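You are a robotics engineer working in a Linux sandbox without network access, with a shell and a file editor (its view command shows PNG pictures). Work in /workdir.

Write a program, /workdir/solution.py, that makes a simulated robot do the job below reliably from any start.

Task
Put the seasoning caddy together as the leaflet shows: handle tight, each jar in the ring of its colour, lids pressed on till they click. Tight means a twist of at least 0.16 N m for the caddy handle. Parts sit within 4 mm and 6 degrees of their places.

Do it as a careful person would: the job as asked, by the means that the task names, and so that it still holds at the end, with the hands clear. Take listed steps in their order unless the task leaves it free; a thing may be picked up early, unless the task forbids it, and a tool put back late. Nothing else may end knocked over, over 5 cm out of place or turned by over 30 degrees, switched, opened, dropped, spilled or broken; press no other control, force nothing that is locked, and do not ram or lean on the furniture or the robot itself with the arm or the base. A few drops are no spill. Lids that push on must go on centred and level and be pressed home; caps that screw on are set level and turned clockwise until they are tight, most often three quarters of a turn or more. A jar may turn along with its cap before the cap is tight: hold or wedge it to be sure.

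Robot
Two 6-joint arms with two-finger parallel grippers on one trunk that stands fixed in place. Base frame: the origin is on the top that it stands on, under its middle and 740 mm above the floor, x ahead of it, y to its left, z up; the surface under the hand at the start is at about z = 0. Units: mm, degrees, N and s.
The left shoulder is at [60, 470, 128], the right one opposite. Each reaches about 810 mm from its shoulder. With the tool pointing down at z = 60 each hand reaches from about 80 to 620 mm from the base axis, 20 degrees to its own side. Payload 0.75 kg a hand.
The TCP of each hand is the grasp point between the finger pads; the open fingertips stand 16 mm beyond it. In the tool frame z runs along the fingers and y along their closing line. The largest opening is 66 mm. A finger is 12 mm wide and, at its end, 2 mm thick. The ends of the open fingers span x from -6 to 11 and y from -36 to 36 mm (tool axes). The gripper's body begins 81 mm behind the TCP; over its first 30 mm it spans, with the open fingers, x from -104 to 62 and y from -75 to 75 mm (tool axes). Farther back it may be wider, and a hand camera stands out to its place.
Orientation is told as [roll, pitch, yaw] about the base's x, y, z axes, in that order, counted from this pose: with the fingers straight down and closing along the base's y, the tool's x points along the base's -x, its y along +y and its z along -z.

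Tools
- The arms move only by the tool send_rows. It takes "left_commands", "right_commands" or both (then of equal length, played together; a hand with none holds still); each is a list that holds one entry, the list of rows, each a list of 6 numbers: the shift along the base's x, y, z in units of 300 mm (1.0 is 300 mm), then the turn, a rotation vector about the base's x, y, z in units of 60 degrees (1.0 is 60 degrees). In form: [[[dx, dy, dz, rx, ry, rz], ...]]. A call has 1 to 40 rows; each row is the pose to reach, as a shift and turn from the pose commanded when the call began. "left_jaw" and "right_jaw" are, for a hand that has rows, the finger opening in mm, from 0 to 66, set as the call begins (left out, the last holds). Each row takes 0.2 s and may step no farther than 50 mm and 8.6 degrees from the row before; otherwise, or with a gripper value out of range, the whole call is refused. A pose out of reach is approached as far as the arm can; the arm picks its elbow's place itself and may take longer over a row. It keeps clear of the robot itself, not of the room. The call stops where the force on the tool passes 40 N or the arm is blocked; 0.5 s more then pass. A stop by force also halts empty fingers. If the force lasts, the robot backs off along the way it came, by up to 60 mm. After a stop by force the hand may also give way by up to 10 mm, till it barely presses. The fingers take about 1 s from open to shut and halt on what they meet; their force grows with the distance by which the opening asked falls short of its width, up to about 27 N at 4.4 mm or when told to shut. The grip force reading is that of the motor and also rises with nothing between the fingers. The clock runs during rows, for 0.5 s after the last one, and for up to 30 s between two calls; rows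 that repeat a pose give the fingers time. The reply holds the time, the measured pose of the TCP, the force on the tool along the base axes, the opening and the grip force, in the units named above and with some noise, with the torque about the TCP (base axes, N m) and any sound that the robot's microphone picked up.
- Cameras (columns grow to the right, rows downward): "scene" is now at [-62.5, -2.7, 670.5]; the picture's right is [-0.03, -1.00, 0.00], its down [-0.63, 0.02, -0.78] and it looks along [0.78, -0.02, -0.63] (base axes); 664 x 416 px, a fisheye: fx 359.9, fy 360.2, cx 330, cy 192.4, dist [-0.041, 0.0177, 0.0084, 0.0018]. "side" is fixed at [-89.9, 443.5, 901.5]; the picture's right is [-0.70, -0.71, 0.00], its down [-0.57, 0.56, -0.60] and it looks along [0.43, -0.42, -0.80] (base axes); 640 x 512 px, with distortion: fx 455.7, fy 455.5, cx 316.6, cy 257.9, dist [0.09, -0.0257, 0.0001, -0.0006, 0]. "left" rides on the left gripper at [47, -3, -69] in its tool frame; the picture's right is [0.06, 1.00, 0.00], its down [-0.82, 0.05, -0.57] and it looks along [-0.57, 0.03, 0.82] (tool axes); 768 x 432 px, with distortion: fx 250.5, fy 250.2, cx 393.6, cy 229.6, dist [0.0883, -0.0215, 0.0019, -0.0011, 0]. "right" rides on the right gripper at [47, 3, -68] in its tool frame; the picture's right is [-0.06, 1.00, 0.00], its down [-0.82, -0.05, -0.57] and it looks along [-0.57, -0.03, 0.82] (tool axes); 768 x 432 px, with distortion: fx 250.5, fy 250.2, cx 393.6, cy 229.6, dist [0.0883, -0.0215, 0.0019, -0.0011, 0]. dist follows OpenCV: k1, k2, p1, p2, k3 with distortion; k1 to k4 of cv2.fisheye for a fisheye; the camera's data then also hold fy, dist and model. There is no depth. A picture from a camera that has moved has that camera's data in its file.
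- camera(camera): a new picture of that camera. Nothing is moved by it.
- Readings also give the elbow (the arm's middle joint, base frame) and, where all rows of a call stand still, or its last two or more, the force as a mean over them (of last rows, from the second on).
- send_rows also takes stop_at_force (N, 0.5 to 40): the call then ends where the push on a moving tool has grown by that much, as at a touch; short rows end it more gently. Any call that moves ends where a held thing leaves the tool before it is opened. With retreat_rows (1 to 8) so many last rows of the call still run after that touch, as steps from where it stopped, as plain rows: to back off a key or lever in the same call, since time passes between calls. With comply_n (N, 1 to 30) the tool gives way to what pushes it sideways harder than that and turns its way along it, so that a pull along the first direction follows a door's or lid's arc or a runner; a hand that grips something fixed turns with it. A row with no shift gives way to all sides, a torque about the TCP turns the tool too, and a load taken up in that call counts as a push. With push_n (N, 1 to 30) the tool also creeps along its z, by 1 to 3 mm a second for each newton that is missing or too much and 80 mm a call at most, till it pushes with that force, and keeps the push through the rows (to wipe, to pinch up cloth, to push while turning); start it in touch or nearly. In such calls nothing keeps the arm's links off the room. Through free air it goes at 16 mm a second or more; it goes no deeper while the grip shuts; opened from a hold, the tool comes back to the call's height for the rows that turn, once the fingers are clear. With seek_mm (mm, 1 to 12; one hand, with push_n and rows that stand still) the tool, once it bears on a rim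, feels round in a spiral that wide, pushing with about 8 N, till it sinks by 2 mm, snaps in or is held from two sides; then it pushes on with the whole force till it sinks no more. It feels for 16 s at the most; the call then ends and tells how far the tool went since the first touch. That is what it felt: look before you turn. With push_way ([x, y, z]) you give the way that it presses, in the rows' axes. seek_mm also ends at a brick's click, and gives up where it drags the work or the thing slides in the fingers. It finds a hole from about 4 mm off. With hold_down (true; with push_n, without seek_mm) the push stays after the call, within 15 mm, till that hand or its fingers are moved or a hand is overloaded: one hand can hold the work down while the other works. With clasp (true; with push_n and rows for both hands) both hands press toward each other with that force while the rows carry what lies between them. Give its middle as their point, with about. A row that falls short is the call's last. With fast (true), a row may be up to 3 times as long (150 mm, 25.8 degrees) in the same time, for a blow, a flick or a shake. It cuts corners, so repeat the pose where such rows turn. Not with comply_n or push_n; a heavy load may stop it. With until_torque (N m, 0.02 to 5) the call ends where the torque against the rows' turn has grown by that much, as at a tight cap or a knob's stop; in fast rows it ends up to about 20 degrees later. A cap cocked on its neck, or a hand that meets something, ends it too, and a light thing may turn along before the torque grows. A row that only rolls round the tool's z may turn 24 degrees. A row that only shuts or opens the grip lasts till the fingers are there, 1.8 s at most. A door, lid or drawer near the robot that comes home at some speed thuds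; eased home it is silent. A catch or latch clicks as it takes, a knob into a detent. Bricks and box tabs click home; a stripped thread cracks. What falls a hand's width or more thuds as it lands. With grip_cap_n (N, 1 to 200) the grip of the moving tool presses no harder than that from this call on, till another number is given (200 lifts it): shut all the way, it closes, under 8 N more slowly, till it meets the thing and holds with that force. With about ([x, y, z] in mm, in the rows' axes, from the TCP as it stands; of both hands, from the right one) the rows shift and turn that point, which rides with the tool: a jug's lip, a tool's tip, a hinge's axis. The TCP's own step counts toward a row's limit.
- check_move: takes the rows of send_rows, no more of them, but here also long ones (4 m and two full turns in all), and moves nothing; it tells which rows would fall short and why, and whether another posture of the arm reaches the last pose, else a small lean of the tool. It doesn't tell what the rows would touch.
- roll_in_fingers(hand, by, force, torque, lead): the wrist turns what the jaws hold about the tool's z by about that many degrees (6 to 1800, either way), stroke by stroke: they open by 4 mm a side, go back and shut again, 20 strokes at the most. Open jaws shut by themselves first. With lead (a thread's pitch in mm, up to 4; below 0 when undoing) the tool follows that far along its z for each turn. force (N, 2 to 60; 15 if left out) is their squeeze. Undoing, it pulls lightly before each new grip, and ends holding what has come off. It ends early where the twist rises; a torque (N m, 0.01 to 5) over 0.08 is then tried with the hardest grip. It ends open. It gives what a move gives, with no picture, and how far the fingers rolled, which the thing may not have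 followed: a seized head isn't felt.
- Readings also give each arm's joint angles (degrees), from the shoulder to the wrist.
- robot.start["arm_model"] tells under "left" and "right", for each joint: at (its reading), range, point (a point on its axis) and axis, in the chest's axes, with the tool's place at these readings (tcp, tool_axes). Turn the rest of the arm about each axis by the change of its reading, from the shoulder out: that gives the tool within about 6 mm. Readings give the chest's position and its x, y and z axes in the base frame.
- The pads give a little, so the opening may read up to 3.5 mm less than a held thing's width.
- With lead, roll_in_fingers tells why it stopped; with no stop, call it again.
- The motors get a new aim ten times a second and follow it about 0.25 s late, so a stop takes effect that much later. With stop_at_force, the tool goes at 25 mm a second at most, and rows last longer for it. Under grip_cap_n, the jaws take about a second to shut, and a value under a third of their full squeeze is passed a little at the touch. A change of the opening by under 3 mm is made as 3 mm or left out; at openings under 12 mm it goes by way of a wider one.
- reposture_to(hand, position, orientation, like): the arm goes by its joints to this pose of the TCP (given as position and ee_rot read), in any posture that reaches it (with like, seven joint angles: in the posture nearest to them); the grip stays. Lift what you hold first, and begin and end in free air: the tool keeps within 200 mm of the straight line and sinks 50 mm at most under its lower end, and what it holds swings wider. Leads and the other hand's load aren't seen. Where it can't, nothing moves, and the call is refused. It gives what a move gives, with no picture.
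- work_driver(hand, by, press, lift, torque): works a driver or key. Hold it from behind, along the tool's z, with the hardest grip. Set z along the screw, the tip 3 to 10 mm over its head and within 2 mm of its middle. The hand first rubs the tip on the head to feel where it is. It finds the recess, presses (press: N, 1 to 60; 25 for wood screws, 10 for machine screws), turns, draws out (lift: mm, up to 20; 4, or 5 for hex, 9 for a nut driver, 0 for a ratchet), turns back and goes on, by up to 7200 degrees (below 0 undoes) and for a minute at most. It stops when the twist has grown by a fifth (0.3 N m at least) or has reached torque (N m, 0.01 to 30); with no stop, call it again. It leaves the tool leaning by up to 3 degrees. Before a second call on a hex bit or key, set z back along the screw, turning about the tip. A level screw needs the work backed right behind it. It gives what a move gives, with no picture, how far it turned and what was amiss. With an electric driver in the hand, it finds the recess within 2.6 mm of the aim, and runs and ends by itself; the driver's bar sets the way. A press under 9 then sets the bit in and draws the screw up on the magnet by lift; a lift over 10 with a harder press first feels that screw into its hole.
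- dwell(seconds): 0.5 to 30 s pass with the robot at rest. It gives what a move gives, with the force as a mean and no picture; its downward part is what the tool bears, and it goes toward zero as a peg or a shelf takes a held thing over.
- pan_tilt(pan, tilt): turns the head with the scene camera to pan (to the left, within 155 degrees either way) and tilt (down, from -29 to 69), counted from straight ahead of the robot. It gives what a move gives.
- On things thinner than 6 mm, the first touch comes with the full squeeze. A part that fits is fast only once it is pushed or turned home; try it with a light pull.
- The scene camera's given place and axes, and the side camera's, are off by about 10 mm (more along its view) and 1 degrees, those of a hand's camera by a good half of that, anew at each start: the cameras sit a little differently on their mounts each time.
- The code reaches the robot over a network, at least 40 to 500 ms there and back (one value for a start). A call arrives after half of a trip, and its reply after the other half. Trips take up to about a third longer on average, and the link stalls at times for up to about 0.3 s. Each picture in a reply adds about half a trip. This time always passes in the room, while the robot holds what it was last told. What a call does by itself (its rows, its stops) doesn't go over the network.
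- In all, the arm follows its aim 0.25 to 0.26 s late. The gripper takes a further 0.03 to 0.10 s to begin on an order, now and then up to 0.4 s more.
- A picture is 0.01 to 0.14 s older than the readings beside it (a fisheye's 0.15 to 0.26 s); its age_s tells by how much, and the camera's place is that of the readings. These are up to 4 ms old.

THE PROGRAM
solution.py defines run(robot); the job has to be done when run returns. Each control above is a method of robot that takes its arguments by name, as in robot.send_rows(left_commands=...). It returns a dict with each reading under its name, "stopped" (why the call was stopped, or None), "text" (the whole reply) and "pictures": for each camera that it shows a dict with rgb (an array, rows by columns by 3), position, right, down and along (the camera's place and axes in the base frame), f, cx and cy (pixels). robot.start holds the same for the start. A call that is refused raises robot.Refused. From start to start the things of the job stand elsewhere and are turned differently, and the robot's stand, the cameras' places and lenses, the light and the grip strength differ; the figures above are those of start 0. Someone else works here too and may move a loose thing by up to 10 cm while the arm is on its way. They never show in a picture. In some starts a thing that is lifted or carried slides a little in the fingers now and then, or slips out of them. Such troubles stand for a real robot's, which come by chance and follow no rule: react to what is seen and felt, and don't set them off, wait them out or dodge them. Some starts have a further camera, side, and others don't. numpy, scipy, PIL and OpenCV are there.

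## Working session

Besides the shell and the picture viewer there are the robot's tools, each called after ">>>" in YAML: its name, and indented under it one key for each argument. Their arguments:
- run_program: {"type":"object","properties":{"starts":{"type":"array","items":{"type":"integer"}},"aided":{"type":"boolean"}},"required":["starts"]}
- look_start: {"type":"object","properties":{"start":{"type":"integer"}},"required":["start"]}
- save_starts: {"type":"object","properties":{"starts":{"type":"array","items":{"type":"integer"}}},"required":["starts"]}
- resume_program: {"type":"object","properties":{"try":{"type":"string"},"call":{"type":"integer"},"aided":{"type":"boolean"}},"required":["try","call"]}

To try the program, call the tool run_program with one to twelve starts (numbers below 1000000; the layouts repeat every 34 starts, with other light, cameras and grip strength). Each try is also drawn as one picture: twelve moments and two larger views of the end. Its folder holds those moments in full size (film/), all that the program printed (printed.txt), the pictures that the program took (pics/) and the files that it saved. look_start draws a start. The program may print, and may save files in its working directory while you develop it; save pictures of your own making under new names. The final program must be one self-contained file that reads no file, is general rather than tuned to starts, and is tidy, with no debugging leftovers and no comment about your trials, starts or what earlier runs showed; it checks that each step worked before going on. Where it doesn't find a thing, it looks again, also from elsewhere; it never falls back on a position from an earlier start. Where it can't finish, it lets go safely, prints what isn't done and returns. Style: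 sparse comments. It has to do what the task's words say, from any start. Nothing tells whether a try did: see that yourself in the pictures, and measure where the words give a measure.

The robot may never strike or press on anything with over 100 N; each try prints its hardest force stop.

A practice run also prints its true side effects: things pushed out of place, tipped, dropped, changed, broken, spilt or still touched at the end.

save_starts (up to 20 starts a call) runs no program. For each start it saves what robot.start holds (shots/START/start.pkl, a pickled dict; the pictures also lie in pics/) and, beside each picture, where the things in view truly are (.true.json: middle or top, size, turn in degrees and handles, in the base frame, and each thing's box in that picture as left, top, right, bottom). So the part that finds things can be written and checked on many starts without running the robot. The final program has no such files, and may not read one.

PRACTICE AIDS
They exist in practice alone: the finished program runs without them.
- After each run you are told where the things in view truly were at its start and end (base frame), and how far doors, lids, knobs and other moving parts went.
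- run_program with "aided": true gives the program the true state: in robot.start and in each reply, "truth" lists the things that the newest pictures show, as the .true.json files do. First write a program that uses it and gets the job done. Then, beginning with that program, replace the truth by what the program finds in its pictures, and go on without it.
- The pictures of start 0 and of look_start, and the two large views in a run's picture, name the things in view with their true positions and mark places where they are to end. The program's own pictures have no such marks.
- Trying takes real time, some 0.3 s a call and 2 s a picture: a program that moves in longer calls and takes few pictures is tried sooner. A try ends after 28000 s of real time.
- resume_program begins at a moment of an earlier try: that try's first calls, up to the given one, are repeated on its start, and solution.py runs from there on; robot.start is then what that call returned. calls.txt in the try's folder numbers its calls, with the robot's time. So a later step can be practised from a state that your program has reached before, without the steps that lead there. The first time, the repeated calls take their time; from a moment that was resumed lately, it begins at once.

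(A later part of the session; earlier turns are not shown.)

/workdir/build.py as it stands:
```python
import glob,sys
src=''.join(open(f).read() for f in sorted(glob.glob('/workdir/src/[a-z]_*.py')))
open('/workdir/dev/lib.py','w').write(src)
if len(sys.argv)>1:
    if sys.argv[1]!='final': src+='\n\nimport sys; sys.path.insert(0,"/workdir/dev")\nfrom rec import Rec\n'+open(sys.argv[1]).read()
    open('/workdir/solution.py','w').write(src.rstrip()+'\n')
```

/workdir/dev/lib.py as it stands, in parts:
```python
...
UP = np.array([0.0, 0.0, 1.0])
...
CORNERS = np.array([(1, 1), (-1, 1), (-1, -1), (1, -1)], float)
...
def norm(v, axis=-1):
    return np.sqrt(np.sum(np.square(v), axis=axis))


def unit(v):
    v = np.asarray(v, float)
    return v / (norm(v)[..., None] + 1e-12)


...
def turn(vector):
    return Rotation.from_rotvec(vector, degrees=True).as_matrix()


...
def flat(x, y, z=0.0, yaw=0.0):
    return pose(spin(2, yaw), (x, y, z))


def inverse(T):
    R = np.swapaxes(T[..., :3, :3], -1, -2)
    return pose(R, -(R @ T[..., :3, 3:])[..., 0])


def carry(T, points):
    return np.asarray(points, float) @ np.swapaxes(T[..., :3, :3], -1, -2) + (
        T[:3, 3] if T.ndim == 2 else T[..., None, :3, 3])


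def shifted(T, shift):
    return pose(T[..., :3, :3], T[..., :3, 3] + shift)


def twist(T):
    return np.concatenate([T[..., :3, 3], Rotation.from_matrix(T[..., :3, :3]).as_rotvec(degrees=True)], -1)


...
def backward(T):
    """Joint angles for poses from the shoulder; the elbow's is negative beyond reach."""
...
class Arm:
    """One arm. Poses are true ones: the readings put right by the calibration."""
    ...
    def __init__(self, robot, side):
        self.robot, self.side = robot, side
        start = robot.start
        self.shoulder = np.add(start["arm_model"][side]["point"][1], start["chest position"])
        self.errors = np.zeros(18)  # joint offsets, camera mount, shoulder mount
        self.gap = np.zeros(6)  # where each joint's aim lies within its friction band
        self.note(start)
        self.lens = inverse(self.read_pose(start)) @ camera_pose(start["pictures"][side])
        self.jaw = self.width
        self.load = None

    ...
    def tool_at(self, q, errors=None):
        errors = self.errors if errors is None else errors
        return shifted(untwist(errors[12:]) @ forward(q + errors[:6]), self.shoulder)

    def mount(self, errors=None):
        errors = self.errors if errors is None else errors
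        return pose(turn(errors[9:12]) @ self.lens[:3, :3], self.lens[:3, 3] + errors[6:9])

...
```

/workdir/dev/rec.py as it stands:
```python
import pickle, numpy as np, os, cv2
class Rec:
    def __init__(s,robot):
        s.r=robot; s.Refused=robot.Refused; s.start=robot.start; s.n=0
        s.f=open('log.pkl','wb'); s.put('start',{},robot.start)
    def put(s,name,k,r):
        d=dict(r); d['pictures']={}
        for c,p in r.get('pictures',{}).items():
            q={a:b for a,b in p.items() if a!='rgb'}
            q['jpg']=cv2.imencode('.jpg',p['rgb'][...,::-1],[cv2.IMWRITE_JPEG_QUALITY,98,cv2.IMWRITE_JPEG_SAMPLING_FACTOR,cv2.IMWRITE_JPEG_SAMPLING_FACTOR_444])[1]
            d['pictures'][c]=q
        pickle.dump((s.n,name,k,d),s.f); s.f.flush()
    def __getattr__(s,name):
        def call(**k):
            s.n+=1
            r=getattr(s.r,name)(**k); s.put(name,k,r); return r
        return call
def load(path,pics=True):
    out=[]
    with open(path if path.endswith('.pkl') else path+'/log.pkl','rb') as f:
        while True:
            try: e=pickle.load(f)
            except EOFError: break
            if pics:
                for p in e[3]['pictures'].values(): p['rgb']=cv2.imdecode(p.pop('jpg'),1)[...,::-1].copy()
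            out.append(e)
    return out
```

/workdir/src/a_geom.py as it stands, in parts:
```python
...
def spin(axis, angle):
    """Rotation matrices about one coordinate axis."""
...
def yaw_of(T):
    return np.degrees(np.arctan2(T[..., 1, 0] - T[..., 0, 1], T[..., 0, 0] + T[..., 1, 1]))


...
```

View /workdir/view/a.png

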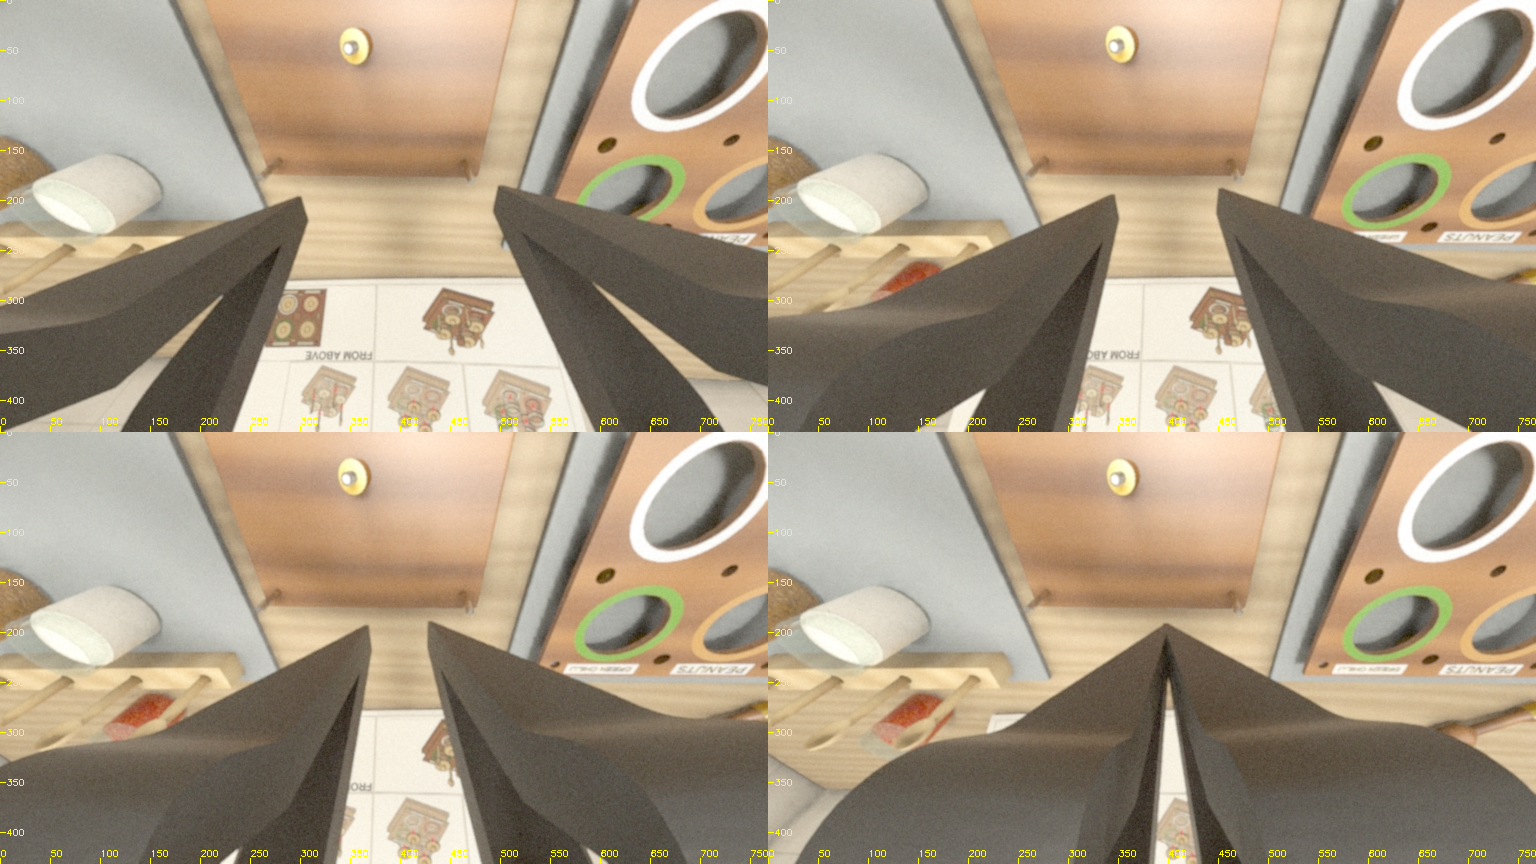

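View /workdir/view/b.png

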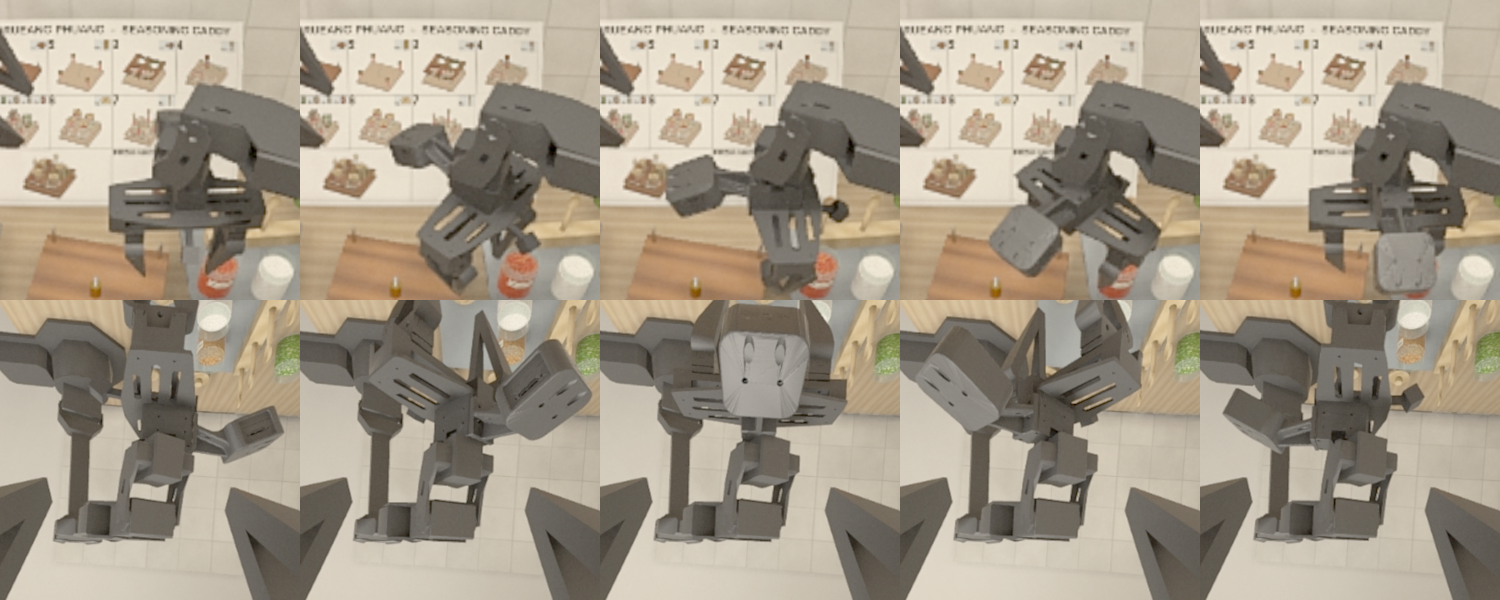

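```bash
cd /workdir && cat > src/c_view.py <<'E'
# ---------------------------------------------------------------- pictures

def camera_pose(picture):
    R = Rotation.from_matrix(np.c_[picture["right"], picture["down"], picture["along"]]).as_matrix()
    return pose(R, picture["position"])


def sample(image, uv):
    """Interpolated values at pixel places of any shape."""
    spots = np.ascontiguousarray(uv, np.float32).reshape(-1, 2)
    count = len(spots)
    spots = np.concatenate([spots, np.zeros((1024 - count % 1024, 2), np.float32)]).reshape(-1, 1024, 2)
    values = cv2.remap(image, spots, None, cv2.INTER_LINEAR, borderMode=cv2.BORDER_REPLICATE)
    return values.reshape((-1,) + image.shape[2:])[:count].reshape(uv.shape[:-1] + image.shape[2:])


class View:
    """A picture and its camera. A hand camera's pose follows the arm's calibration."""

    def __init__(self, picture, arm=None):
        self.picture, self.arm = picture, arm
        self.stand = camera_pose(picture)
        self.rgb = cv2.GaussianBlur(picture["rgb"].astype(np.float32), (0, 0), 0.7)
        self.tone = 40 * np.log(self.rgb + 25)
        self.free = np.zeros(self.rgb.shape[:2], np.uint8)
        self.free[4:-4, 4:-4] = 1
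        self.slopes = {}
        if arm:
            self.q = backward(shifted(self.stand @ inverse(arm.lens), -arm.shoulder))
            self.width = arm.width
            self.hide_fingers()

    @property
    def pose(self):
        return self.arm.tool_at(self.q) @ self.arm.mount() if self.arm else self.stand

    def pixels(self, points):
        """Pixel places of points in the camera's frame."""
        p, k = self.picture, self.picture["dist"]
        depth = np.maximum(points[..., 2], 1e-3)
        x, y = points[..., 0] / depth, points[..., 1] / depth
        r2 = x * x + y * y + 1e-12
        if p["model"] == "fisheye":
            t = np.arctan(np.sqrt(r2))
            t2 = np.minimum(t * t, 1.5)
            gain = t * (1 + t2 * (k[0] + t2 * (k[1] + t2 * (k[2] + t2 * k[3])))) / np.sqrt(r2)
            u, v = x * gain, y * gain
        else:
            t2 = np.minimum(r2, 3.2)
            gain = 1 + t2 * (k[0] + t2 * (k[1] + t2 * k[4]))
            near = t2 / r2
            u = x * gain + near * (2 * k[2] * x * y + k[3] * (r2 + 2 * x * x))
            v = y * gain + near * (2 * k[3] * x * y + k[2] * (r2 + 2 * y * y))
        return np.clip(np.stack([p["f"] * u + p["cx"], p["fy"] * v + p["cy"]], -1), -3000, 3000)

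    def project(self, points):
        return self.pixels(carry(inverse(self.pose), points))

    def ground(self, uv, z):
        """Where the rays through these pixels meet a level plane."""
        uv = np.asarray(uv, float)
        rays = np.zeros(uv.shape[:-1] + (3,)) + UP
        for _ in range(12):
            gain = 1 + np.sum(rays[..., :2] ** 2, -1, keepdims=True) * (self.picture["model"] == "fisheye")
            rays[..., :2] += 0.85 * gain * (uv - self.pixels(rays)) / self.picture["f"]
        C = self.pose
        rays = rays @ C[:3, :3].T
        return C[:3, 3] + rays * (z - C[2, 3]) / np.minimum(rays[..., 2:], -1e-3)

    def sees(self, uv):
        rows, columns = self.free.shape
        return self.free[np.clip(uv[..., 1].astype(int), 0, rows - 1), np.clip(uv[..., 0].astype(int), 0, columns - 1)] > 0

    def hide_fingers(self):
        dark = cv2.morphologyEx((self.rgb.max(2) < 75).astype(np.uint8), cv2.MORPH_OPEN, np.ones((5, 5), np.uint8))
        labels = cv2.connectedComponents(dark)[1]
        keep = (set(labels[-1]) | set(labels[280:, 0]) | set(labels[280:, -1])) - {0}
        self.free[cv2.dilate(np.isin(labels, list(keep)).astype(np.uint8), np.ones((9, 9), np.uint8)) > 0] = 0

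    def slope(self, blur):
        if blur not in self.slopes:
            soft = cv2.GaussianBlur(self.tone, (0, 0), blur)
            gx, gy = (cv2.Sobel(soft, -1, *way) * (blur + 0.7) / 8 for way in ((1, 0), (0, 1)))
            self.slopes[blur] = np.stack([np.sum(gx * gx, 2), np.sum(gx * gy, 2), np.sum(gy * gy, 2)], -1)
        return self.slopes[blur]


def traced(view, T, points, tangents):
    """Pixel places and normals of edge points at pose T in the camera's frame."""
    uv = view.pixels(carry(T, points))
    along = unit(view.pixels(carry(T, points + 0.2 * tangents)) - uv)
    return uv, along[..., ::-1] * [1, -1]


def find_edges(view, uv, normals, reach):
    """For each point, the offset along its normal and the strength of the likeliest edge."""
    steps = np.arange(-reach - 1, reach + 1.01, 0.5)
    spots = uv[:, None] + steps[:, None] * normals[:, None]
    aside = 1.2 * normals[:, None, ::-1] * [1, -1]
    profile = sample(view.tone, np.stack([spots - aside, spots, spots + aside])).mean(0)
    rise, steps = norm(profile[:, 2:] - profile[:, :-2]), steps[1:-1]
    peak = (rise[:, 1:-1] >= rise[:, :-2]) & (rise[:, 1:-1] > rise[:, 2:])
    merit = peak * np.sqrt(rise[:, 1:-1]) * np.exp(-(steps[1:-1] / reach) ** 2)
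    i, j = np.arange(len(uv)), merit.argmax(1) + 1
    a, b, c = rise[i, j - 1], rise[i, j], rise[i, j + 1]
    return steps[j] + 0.5 * np.clip(0.5 * (a - c) / (a - 2 * b + c - 1e-9), -1, 1), b * (merit.max(1) > 0)


class Fit:
    """The pose of a shape, fitted to the edges in some views. Spread is the prior on its twist."""

    def __init__(self, shape, M, views, spread, reaches=(5, 3, 2, 1.5)):
        start, cameras = M, [view.pose for view in views]
        stiffness = 1 / np.square(spread)
        for reach in reaches:
            rows = [self.measure(shape, M, view, C, reach) for view, C in zip(views, cameras)]
            J, offsets, strength = (np.concatenate(part) for part in zip(*rows))
            strayed = np.r_[M[:3, 3] - start[:3, 3], twist(M @ inverse(start))[3:]]
            step = np.zeros(6)
            for scale in (0.6, 0.4, 0.3, 0.25):
                miss = offsets - J @ step
                weight = np.clip(strength / 2.5 - 0.2, 0, 1) / (1 + (miss / (scale * reach)) ** 2) ** 2
                self.information = J.T @ (J * weight[:, None]) / 0.5 ** 2
                step = np.linalg.solve(self.information + np.diag(stiffness),
                                       J.T @ (weight * offsets) / 0.5 ** 2 - stiffness * strayed)
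            M = pose(turn(step[3:]) @ M[:3, :3], M[:3, 3] + step[:3])
        self.pose, self.count = M, len(miss)
        self.share = np.sum((np.abs(miss) < 0.6) * np.clip(strength - 0.5, 0, 1)) / (len(miss) + 3)
        self.doubt = np.sqrt(np.diag(np.linalg.inv(self.information + np.diag(stiffness))))

    @staticmethod
    def measure(shape, M, view, C, reach):
        T = inverse(C) @ M
        points, tangents = shape.edges(inverse(T)[:3, 3])
        uv, normals = traced(view, T, points, tangents)
        seen = view.sees(uv) & view.sees(uv + reach * normals) & view.sees(uv - reach * normals)
        points, uv, normals = points[seen], uv[seen], normals[seen]
        pull = np.einsum("anb,nb->na", view.pixels(carry(T, points) + 0.1 * C[:3, None, :3]) - uv, normals) / 0.1
        J = np.c_[pull, np.radians(np.cross(points @ M[:3, :3].T, pull))]
        return (J,) + find_edges(view, uv, normals, reach)


def outline_score(shape, M, shifts, view, blur=1.2):
    """How well edges run along the shape's outline at each shift of its pose, and the share in sight."""
    C = view.pose
    T = inverse(C) @ M
    points, tangents = shape.edges(inverse(T)[:3, 3], coarse=True)
    normals = traced(view, T, points, tangents)[1]
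    uv = view.pixels((carry(T, points) + (shifts @ C[:3, :3])[:, None]).astype(np.float32))
    xx, xy, yy = np.moveaxis(sample(view.slope(blur), uv), -1, 0)
    nx, ny = normals.T.astype(np.float32)
    across = xx * nx * nx + 2 * xy * nx * ny + yy * ny * ny
    seen = view.sees(uv)
    return np.sum(seen * (2 * across - xx - yy) / (xx + yy + 3), 1) / len(points), seen.mean(1)


def grid(half, step):
    line = np.arange(-(half // step), half // step + 1) * step
    return np.array([(x, y, 0.0) for x in line for y in line])


def search(shape, poses, views, half, step, blur=1.2):
    """The best match among these poses, each shifted over a level grid."""
    shifts, best = grid(half, step), (-9.0, poses[0])
    for M in poses:
        score, seen = np.sum([outline_score(shape, M, shifts, view, blur) for view in views], 0)
        score = score / (seen + 0.25)
        if score.max() > best[0]:
            best = (score.max(), shifted(M, shifts[score.argmax()]))
    return best


E
cat > src/d_shapes.py <<'E'
# ---------------------------------------------------------------- shapes

def circle(r, z, x=0.0, y=0.0, gap=2.5):
    count = max(int(2 * np.pi * r / gap), 12)
    a = np.arange(count) * 2 * np.pi / count
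    return np.c_[x + r * np.cos(a), y + r * np.sin(a), z + 0 * a, -np.sin(a), np.cos(a), 0 * a]


def stroke(a, b, gap=2.5):
    a, b = np.array(a, float), np.array(b, float)
    count = max(int(norm(b - a) / gap), 1)
    return np.c_[a + (np.arange(count)[:, None] + 0.5) / count * (b - a), np.tile(unit(b - a), (count, 1))]


class Shape:
    def edges(self, eye, coarse=False):
        """Points and tangents of the edges that show from this eye."""
        lines = self.lines(eye)
        if coarse:
            lines = lines[::len(lines) // 110 + 1]
        ways = unit(eye - lines[:, :3])
        probes = lines[:, None, :3] + ways[:, None] * np.array([1.0, 2, 4, 7, 11, 16, 22, 30, 40, 52, 66])[:, None]
        lines = lines[~self.covers(probes).any(1)]
        return lines[:, :3], lines[:, 3:]


class Lathe(Shape):
    """A turned shape: its profile as (radius, height), and the circles that show as edges."""

    def __init__(self, profile, rims, at=(0, 0), gap=2.5):
        self.r, self.z = np.array(profile, float).T
        self.at, self.gap = np.r_[at, 0.0], gap
        self.rims = np.vstack([circle(r, z, *at, gap) for r, z in rims])

    def lines(self, eye):
        eye, lines = eye - self.at, [self.rims]
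        for r0, r1, z0, z1 in zip(self.r, self.r[1:], self.z, self.z[1:]):
            cosine = (r0 + (eye[2] - z0) * (r1 - r0) / max(z1 - z0, 1e-3)) / (norm(eye[:2]) + 1e-6)
            if z1 - z0 > 0.5 and abs(cosine) < 1:
                for a in np.arctan2(eye[1], eye[0]) + np.arccos(cosine) * np.array([1, -1]):
                    way = np.array([np.cos(a), np.sin(a), 0])
                    lines.append(stroke(self.at + r0 * way + z0 * UP, self.at + r1 * way + z1 * UP, self.gap))
        return np.vstack(lines)

    def covers(self, points):
        points = points - self.at
        return norm(points[..., :2]) < np.interp(points[..., 2], self.z, self.r, 0, 0) - 0.15


class Board(Shape):
    """A square board with marks on its top and turned parts that stand on it."""

    def __init__(self, half, low, high, marks=(), posts=()):
        self.half, self.low, self.high, self.posts = half, low, high, posts
        sides = [stroke([*a, z], [*b, z], 6) for z in (low, high)
                 for a, b in zip(half * CORNERS, half * np.roll(CORNERS, 1, 0))]
        self.fixed = np.vstack(sides + list(marks))

    def lines(self, eye):
        return np.vstack([self.fixed] + [post.lines(eye) for post in self.posts])

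    def covers(self, points):
        inside = (np.abs(points[..., :2]).max(-1) < self.half) & (points[..., 2] > self.low) & (points[..., 2] < self.high)
        for post in self.posts:
            inside |= post.covers(points)
        return inside


SIDES = np.array([(1, 0), (0, 1), (-1, 0), (0, -1)], float)
PLATE = Board(93, -8, 0, [circle(r, 0, *42 * c, 5) for c in CORNERS for r in (27, 34)]
              + [circle(4, 0, *80 * c) for c in CORNERS] + [circle(5.5, 0, *74 * c) for c in SIDES] + [circle(4, 0)])


E
python3 build.py; cat > dev/vis.py <<'E'
import sys; sys.path.insert(0,'/workdir/dev')
from lib import *
import lib
from rec import load
np.set_printoptions(precision=2,suppress=True,linewidth=170)
class Fake:
    def __init__(s,start): s.start=start
def views(run):
    L=load(run); rb=Fake(L[0][3]); A={h:Arm(rb,h) for h in('left','right')}; out=[]
    for n,name,k,r in L:
        if 'left_width' in r:
            for a in A.values(): a.width=r[a.side+'_width']
        if name=='camera':
            c=k['camera']; out.append((n,View(r['pictures'][c],A.get(c))))
    T={}
    for t in L[0][3].get('truth',[]): T.setdefault(t['name'],[]).append(t)
    return A,out,T
def draw(view,items,size=None,zoom=3,gamma=.8):
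    """items: (shape,M); crop about the first"""
    im=(255*(view.picture['rgb'][...,::-1]/255.)**gamma).astype(np.uint8); U=[]
    for shape,M in items:
        T=inverse(view.pose)@M; P,_=shape.edges(inverse(T)[:3,3]); U.append(view.pixels(carry(T,P)))
    if size:
        c=(U[0].min(0)+U[0].max(0))/2; o=c-size/2
    else: o=np.zeros(2)
    W=(int(size*zoom),)*2 if size else (int(im.shape[1]*zoom),int(im.shape[0]*zoom))
    im=cv2.warpAffine(im,np.array([[zoom,0,-o[0]*zoom],[0,zoom,-o[1]*zoom]]),W,flags=cv2.INTER_CUBIC)
    for u in U:
        for p,s in zip(u,view.sees(u)): cv2.circle(im,tuple(((p-o)*zoom*16).astype(int).tolist()),16,(255,255,0) if s else (0,0,255),-1,cv2.LINE_AA,4)
    return im
def sheet(ims,cols,path='/workdir/view/a.png'):
    ims=list(ims); h=max(i.shape[0] for i in ims); w=max(i.shape[1] for i in ims)
    ims=[cv2.copyMakeBorder(i,0,h-i.shape[0],0,w-i.shape[1],0) for i in ims]
    while len(ims)%cols: ims.append(0*ims[0])
    cv2.imwrite(path,np.vstack([np.hstack(ims[i:i+cols]) for i in range(0,len(ims),cols)]))
def label(im,s):
    cv2.putText(im,str(s),(3,12),0,.42,(0,0,0),3); cv2.putText(im,str(s),(3,12),0,.42,(0,255,255),1); return im
E
cat > dev/t7.py <<'E'
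from vis import *
import time
A,V,T=views('runs/008_start0')
p=T['jar holder plate'][0]; M0=flat(*p['centre'][:2],36,p['yaw']+0)
b=T['caddy base'][0]
ims=[]
for n,v in V[:9]:
    t=time.time()
    s,M=search(PLATE,[M0@flat(0,0,dz,a) for a in range(-8,9,2) for dz in(-8,0,8)],[v],24,2,1.8); t1=time.time()
    f=Fit(PLATE,M,[v],[20,20,20,5,5,5],(9,7,5,3,2,1.5))
    print(n,round(s,2),f.count,round(f.share,2),twist(inverse(M0)@f.pose),f.doubt,round(t1-t,2),round(time.time()-t1,2))
    ims.append(draw(v,[(PLATE,f.pose)],zoom=1))
sheet(ims[:4],2)
E
cd /workdir && python3 dev/t7.py
```

```text
3 0.64 347 0.9 [ 3.02  9.2  -4.87  2.72 -0.17  1.18] [0.04 0.04 0.1  0.07 0.08 0.03] 0.15 0.01
5 0.66 428 0.93 [ 4.29  7.71 -6.54  2.18  0.73  1.38] [0.04 0.04 0.07 0.08 0.07 0.03] 0.11 0.02
7 0.64 413 0.94 [ 7.07  5.74 -2.66  2.55  0.43  1.15] [0.04 0.04 0.07 0.08 0.08 0.03] 0.11 0.01
9 0.56 389 0.85 [10.78  1.93  2.34  2.24 -0.76  0.51] [0.05 0.04 0.08 0.07 0.08 0.04] 0.1 0.01
11 0.59 448 0.88 [ 4.28  0.74 -2.25  2.52  0.85  1.34] [0.04 0.03 0.07 0.07 0.06 0.03] 0.12 0.01
13 0.63 376 0.87 [ 1.95  0.07 -0.9   2.65  0.41  1.26] [0.04 0.04 0.07 0.06 0.07 0.03] 0.12 0.01
15 0.62 405 0.88 [ 4.3   0.03  0.27  2.98 -0.87  0.48] [0.04 0.04 0.07 0.08 0.07 0.03] 0.11 0.01
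17 0.65 411 0.89 [ 2.22  2.55 -0.08  2.96 -0.95  0.44] [0.04 0.04 0.07 0.08 0.08 0.02] 0.11 0.02
19 0.62 353 0.95 [ 3.73  4.57  3.33  2.63 -1.71  0.2 ] [0.04 0.05 0.09 0.09 0.09 0.03] 0.11 0.01
```

View /workdir/view/a.png

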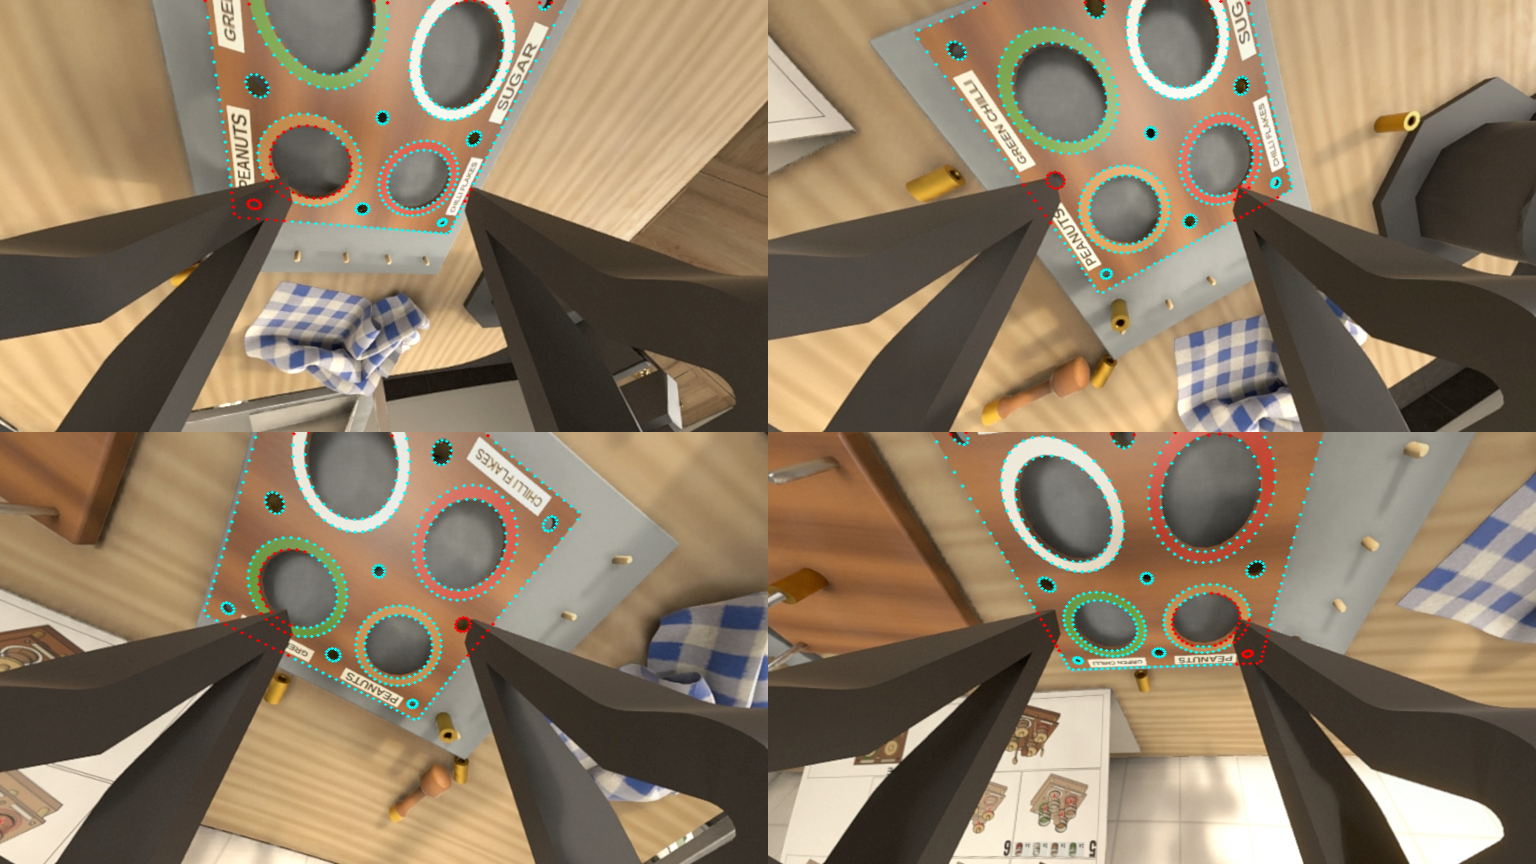

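```bash
cd /workdir && cat > dev/cal.py <<'E'
from vis import *
def gap_between(A,B):
    return np.concatenate([A[...,:3,3]-B[...,:3,3],twist(A@inverse(B))[...,3:]],-1)
def calibrate(A,S,marks,zs,verbose=False):
    """S: (view,mark index,Fit pose in cam,cov); marks: list of poses"""
    arms=list(A.values())
    x=np.r_[arms[0].errors,arms[1].errors,np.ravel([[*M[:3,3],yaw_of(M)] for M in marks])]
    W=np.array([np.linalg.cholesky(np.linalg.inv(s[3]+np.diag([.15,.15,.15,.05,.05,.05])**2)).T for s in S])
    Q=np.array([s[0].q for s in S]); Tc=np.array([s[2] for s in S]); k=np.array([s[1] for s in S]); side=np.array([arms.index(s[0].arm) for s in S])
    def res(x,raw=False):
        m=x[36:].reshape(-1,4); Ms=pose(spin(2,m[:,3]),m[:,:3])
        C=np.zeros((len(S),4,4))
        for i,a in enumerate(arms):
            e=x[18*i:18*i+18]; C[side==i]=a.tool_at(Q[side==i],e)@a.mount(e)
        r=gap_between(C@Tc,Ms[k])
        if raw: return r
        return np.r_[(W@r[...,None]).ravel(),x[:36]/np.tile(Arm.SPREAD,2),(m[:,2]-zs)/.3]
    for it in range(4):
        r0=res(x); J=np.stack([(res(x+e*.01)-r0)/.01 for e in np.eye(len(x))],1); dx=0*x; w=np.ones(len(r0))
        for j in range(8):
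            H=J.T@(J*w[:,None])+1e-6*np.eye(len(x)); dx=-np.linalg.solve(H,J.T@(w*r0)); r=r0+J@dx
            w[:6*len(S)]=np.repeat(1/(1+(r[:6*len(S)].reshape(-1,6)**2).sum(1)/15),6)
        x=x+dx
    for i,a in enumerate(arms): a.errors=x[18*i:18*i+18]
    if verbose:
        sd=np.sqrt(np.diag(np.linalg.inv(H)))
        print('chi2',(res(x)[:6*len(S)].reshape(-1,6)**2).sum(1).round(0))
        for i in range(2): print(x[18*i:18*i+18]); print('  sd',sd[18*i:18*i+18])
        print(x[36:].reshape(-1,4),1.48*np.median(abs(res(x,True)),0))
    return [flat(*m) for m in x[36:].reshape(-1,4)]
def sight(shape,M0,v,wide=True):
    M=M0
    if wide: s,M=search(shape,[M0@flat(0,0,dz,a) for a in range(-8,9,2) for dz in(-8,0,8)],[v],24,2,1.8)
    f=Fit(shape,M,[v],[20,20,20,5,5,5],(9,7,5,3,2,1.5) if wide else (4,3,2,1.5))
    return f,inverse(v.pose)@f.pose,np.linalg.inv(f.information+np.eye(6)*1e-3)
E
cat > dev/t8.py <<'E'
from cal import *
A,V,T=views('runs/008_start0')
p=T['jar holder plate'][0]; M0=flat(*p['centre'][:2],36,p['yaw'])
b=T['caddy base'][0]
S=[(v,0)+sight(PLATE,M0,v)[1:] for n,v in V[:9]]
print(p)
calibrate(A,S,[M0],[36],True)
pin=lambda c:Lathe([(3,16),(3,50)],[(3,16),(3,50)],80*c)
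BASE=Board(95,0,16,[],[pin(c) for c in CORNERS]+[Lathe([(8,16),(8,42),(3,42),(3,62)],[(8,16),(8,42),(3,42),(3,62)])])
B=flat(*b['centre'][:2],0,b['yaw'])
sheet([draw(v,[(BASE,B)],zoom=1) for n,v in V[9:13]],2)
E
python3 dev/t8.py
```

```text
{'name': 'jar holder plate', 'centre': [352.0, 246.0, 23.0], 'size': [186.0, 186.0, 26.0], 'yaw': -93.0, 'tilt': 0, 'foot_top_z': [10.0, 36.0]}
chi2 [ 1.  3. 10.  4.  3.  1.  2. 10.  6.]
[ 0.01  0.07 -0.12 -1.04  2.55  1.66 -0.02  5.15 -0.99  0.21 -0.27 -0.12 -0.   -0.   -0.08 -0.15  0.11  0.  ]
  sd [1.   0.13 0.13 0.05 0.08 0.6  0.13 0.5  0.3  0.03 0.04 0.58 0.4  0.4  0.36 0.07 0.08 0.1 ]
[0. 0. 0. 0. 0. 0. 0. 0. 0. 0. 0. 0. 0. 0. 0. 0. 0. 0.]
  sd [1.  0.6 0.6 2.5 2.5 3.5 3.  3.  4.  0.6 0.6 0.6 0.4 0.4 0.4 0.1 0.1 0.1]
[[342.13 244.45  36.05 -93.43]] [0.07 0.12 0.13 0.1  0.07 0.03]
```

View /workdir/view/a.png

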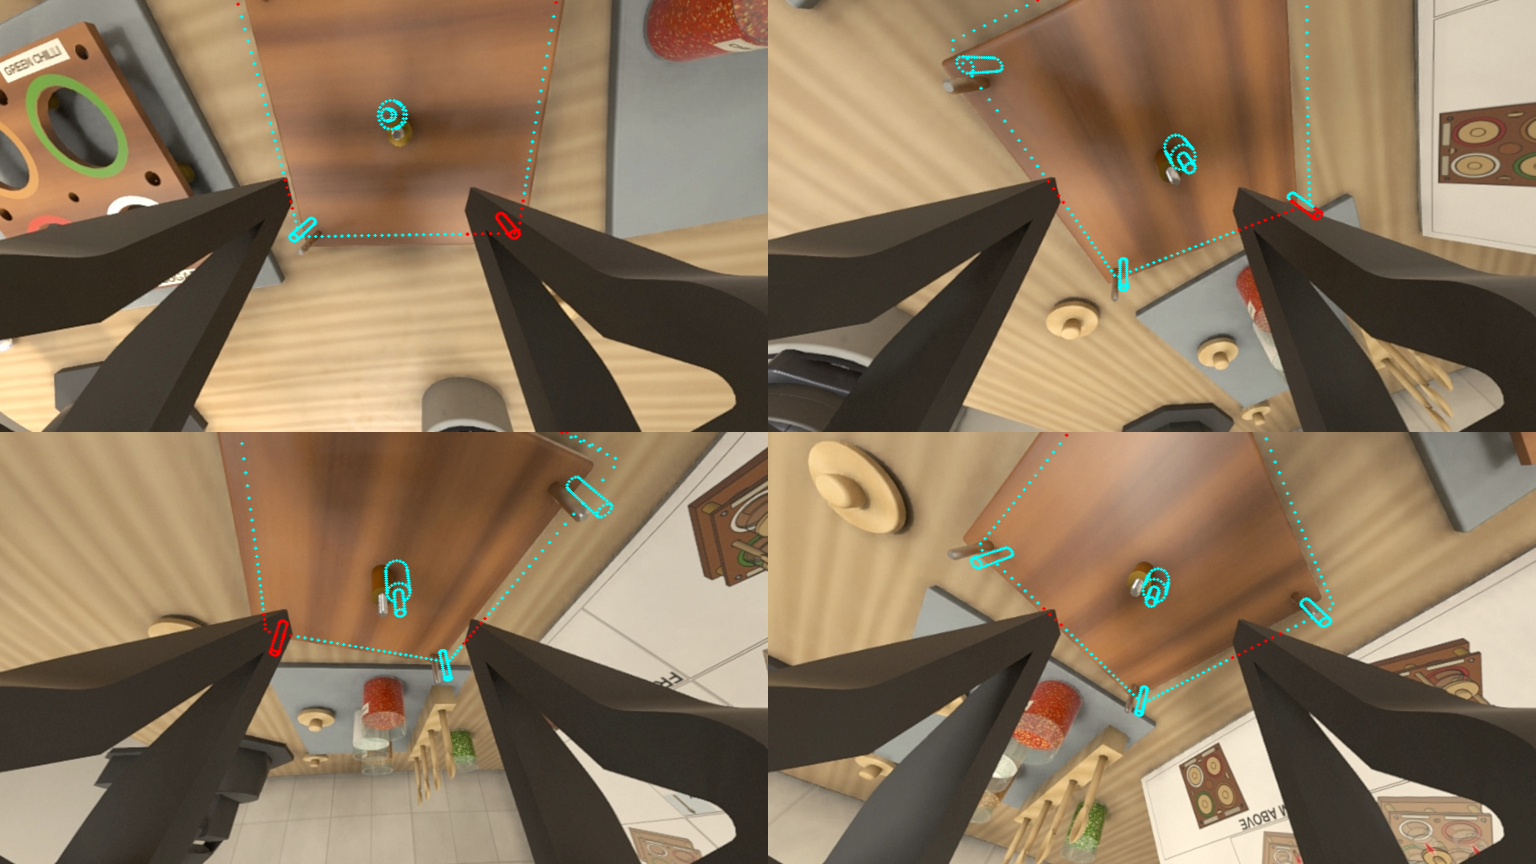

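```bash
cd /workdir && cat > dev/t8.py <<'E'
from cal import *
import pickle
def mkbase(h=12,pz=48,pr=3,half=95,pp=80,sr=3,br=8,bz=38,sz=62):
    pin=lambda c:Lathe([(pr,h),(pr,pz)],[(pr,h),(pr,pz)],pp*c)
    return Board(half,0,h,[],[pin(c) for c in CORNERS]+[Lathe([(br,h),(br,bz),(sr,bz),(sr,sz)],[(br,h),(br,bz),(sr,bz),(sr,sz)])])
def near(V,side,c,d=200):
    out=[]
    for n,v in V:
        if v.arm and v.arm.side==side:
            t=v.arm.tool_at(v.q); e=carry(inverse(t),c)
            if norm(e[:2])<d: out.append(v)
    return out
if __name__=='__main__':
  for st in (0,14,27):
    A,V,T=views(f'runs/008_start{st}')
    p=T['jar holder plate'][0]; M0=flat(*p['centre'][:2],36,p['yaw'])
    b=T['caddy base'][0]; B=flat(*b['centre'][:2],0,b['yaw']); BASE=mkbase()
    S=[(v,0)+sight(PLATE,M0,v)[1:] for v in near(V,'left',p['centre'],15)+near(V,'right',p['centre'],15)]
    VB=near(V,'left',b['centre'],15)+near(V,'right',b['centre'],15)
    F=[sight(BASE,B,v) for v in VB]
    print(st,len(S),len(F),np.array([f[0].share for f in F]),p['centre'],p['yaw'],b['centre'],b['yaw'])
    S+=[(v,1)+f[1:] for v,f in zip(VB,F)]
    Arm.SPREAD[12:14]=5
    calibrate(A,S,[M0,B],[36,0],True)
    if st==0: sheet([draw(v,[(BASE,v.pose@f[1])],zoom=1) for v,f in list(zip(VB,F))[1:13:3]],2)
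E
python3 dev/t8.py
```

```text
0 9 11 [0.54 0.65 0.62 0.62 0.6  0.75 0.65 0.6  0.59 0.7  0.66] [352.0, 246.0, 23.0] -93.0 [329.0, -18.0, 31.0] -103.0
chi2 [   5.    6.    8.    5.    4.    5.    5.   24.    6. 1655.   20.   38.   16.   11.    5.   31.   18.    2.   50.    1.]
[ 0.4   0.47 -0.34 -1.19  2.53  1.59 -0.11  5.05 -0.61  0.19 -0.23 -0.12  1.36  1.57 -0.08 -0.07 -0.09  0.  ]
  sd [0.4  0.1  0.11 0.04 0.08 0.6  0.13 0.5  0.27 0.03 0.03 0.58 4.65 3.6  0.36 0.06 0.07 0.1 ]
[ 0.45  0.07  0.24 -0.21  0.12  0.98 -1.57 -0.16  1.82  0.25  0.23  0.03 -1.36 -1.57 -0.26  0.    0.02  0.  ]
  sd [0.41 0.15 0.14 0.08 0.08 0.63 0.2  0.5  0.46 0.05 0.05 0.58 4.65 3.6  0.39 0.09 0.08 0.1 ]
[[ 345.71  246.84   35.12  -92.93]
 [ 322.46  -17.74    1.08 -102.29]] [0.23 0.21 0.25 0.19 0.08 0.07]
14 9 13 [0.69 0.6  0.67 0.46 0.57 0.31 0.54 0.55 0.59 0.36 0.35 0.33 0.67] [308.0, 205.0, 23.0] -95.0 [300.0, -30.0, 31.0] -90.0
chi2 [   11.     2.     8.    10.     4.     3.    11.     8.     4.    47.     4.   127.   249.    26.  2846.     1.   102.     1.  1291. 11021.  3057.     9.]
[-0.58  0.73 -0.46  2.31  1.1   4.51 -0.6   0.61  3.83 -0.15 -0.48  0.11 -0.34 -1.89 -0.19  0.12 -0.33 -0.01]
  sd [0.42 0.11 0.12 0.04 0.08 0.6  0.12 0.49 0.29 0.03 0.03 0.58 4.65 3.63 0.36 0.07 0.06 0.1 ]
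[  0.44   0.12   0.45  -2.59   0.89  -0.36 -11.22  -1.78  10.1    0.03   0.29   0.03   0.34   1.89  -0.11  -0.01  -0.03   0.  ]
  sd [0.43 0.18 0.19 0.09 0.12 0.68 0.26 0.45 0.6  0.07 0.07 0.59 4.65 3.63 0.39 0.09 0.09 0.1 ]
[[305.93 205.58  34.97 -94.73]
 [298.32 -29.82   1.2  -89.78]] [0.17 0.16 0.31 0.14 0.11 0.08]
27 9 11 [0.55 0.52 0.52 0.55 0.57 0.7  0.54 0.63 0.61 0.66 0.71] [300.0, 250.0, 23.0] 7.0 [304.0, -16.0, 31.0] -81.0
chi2 [11.  2.  1. 10. 17. 32.  7.  2.  8. 16. 11. 17.  7. 15.  1. 12. 16.  5. 22. 12.]
[ 0.43  0.61 -0.3  -1.82  0.11  3.65  5.78 -2.73 -1.45  0.32 -0.02  0.19  1.43  1.35  0.2  -0.06 -0.37  0.  ]
  sd [0.4  0.11 0.1  0.04 0.07 0.6  0.14 0.56 0.28 0.03 0.03 0.58 4.65 3.59 0.36 0.07 0.06 0.1 ]
[ 0.57  0.15 -0.02 -1.29 -0.77  2.38 -5.77  2.74  0.36 -0.49  0.7  -0.03 -1.43 -1.35 -0.21 -0.03  0.01  0.01]
  sd [0.4  0.15 0.14 0.08 0.09 0.63 0.22 0.47 0.45 0.05 0.05 0.59 4.65 3.59 0.39 0.09 0.08 0.1 ]
[[301.43 248.21  34.87   6.96]
 [304.62 -17.8    1.14 -80.78]] [0.14 0.15 0.22 0.22 0.22 0.04]
```

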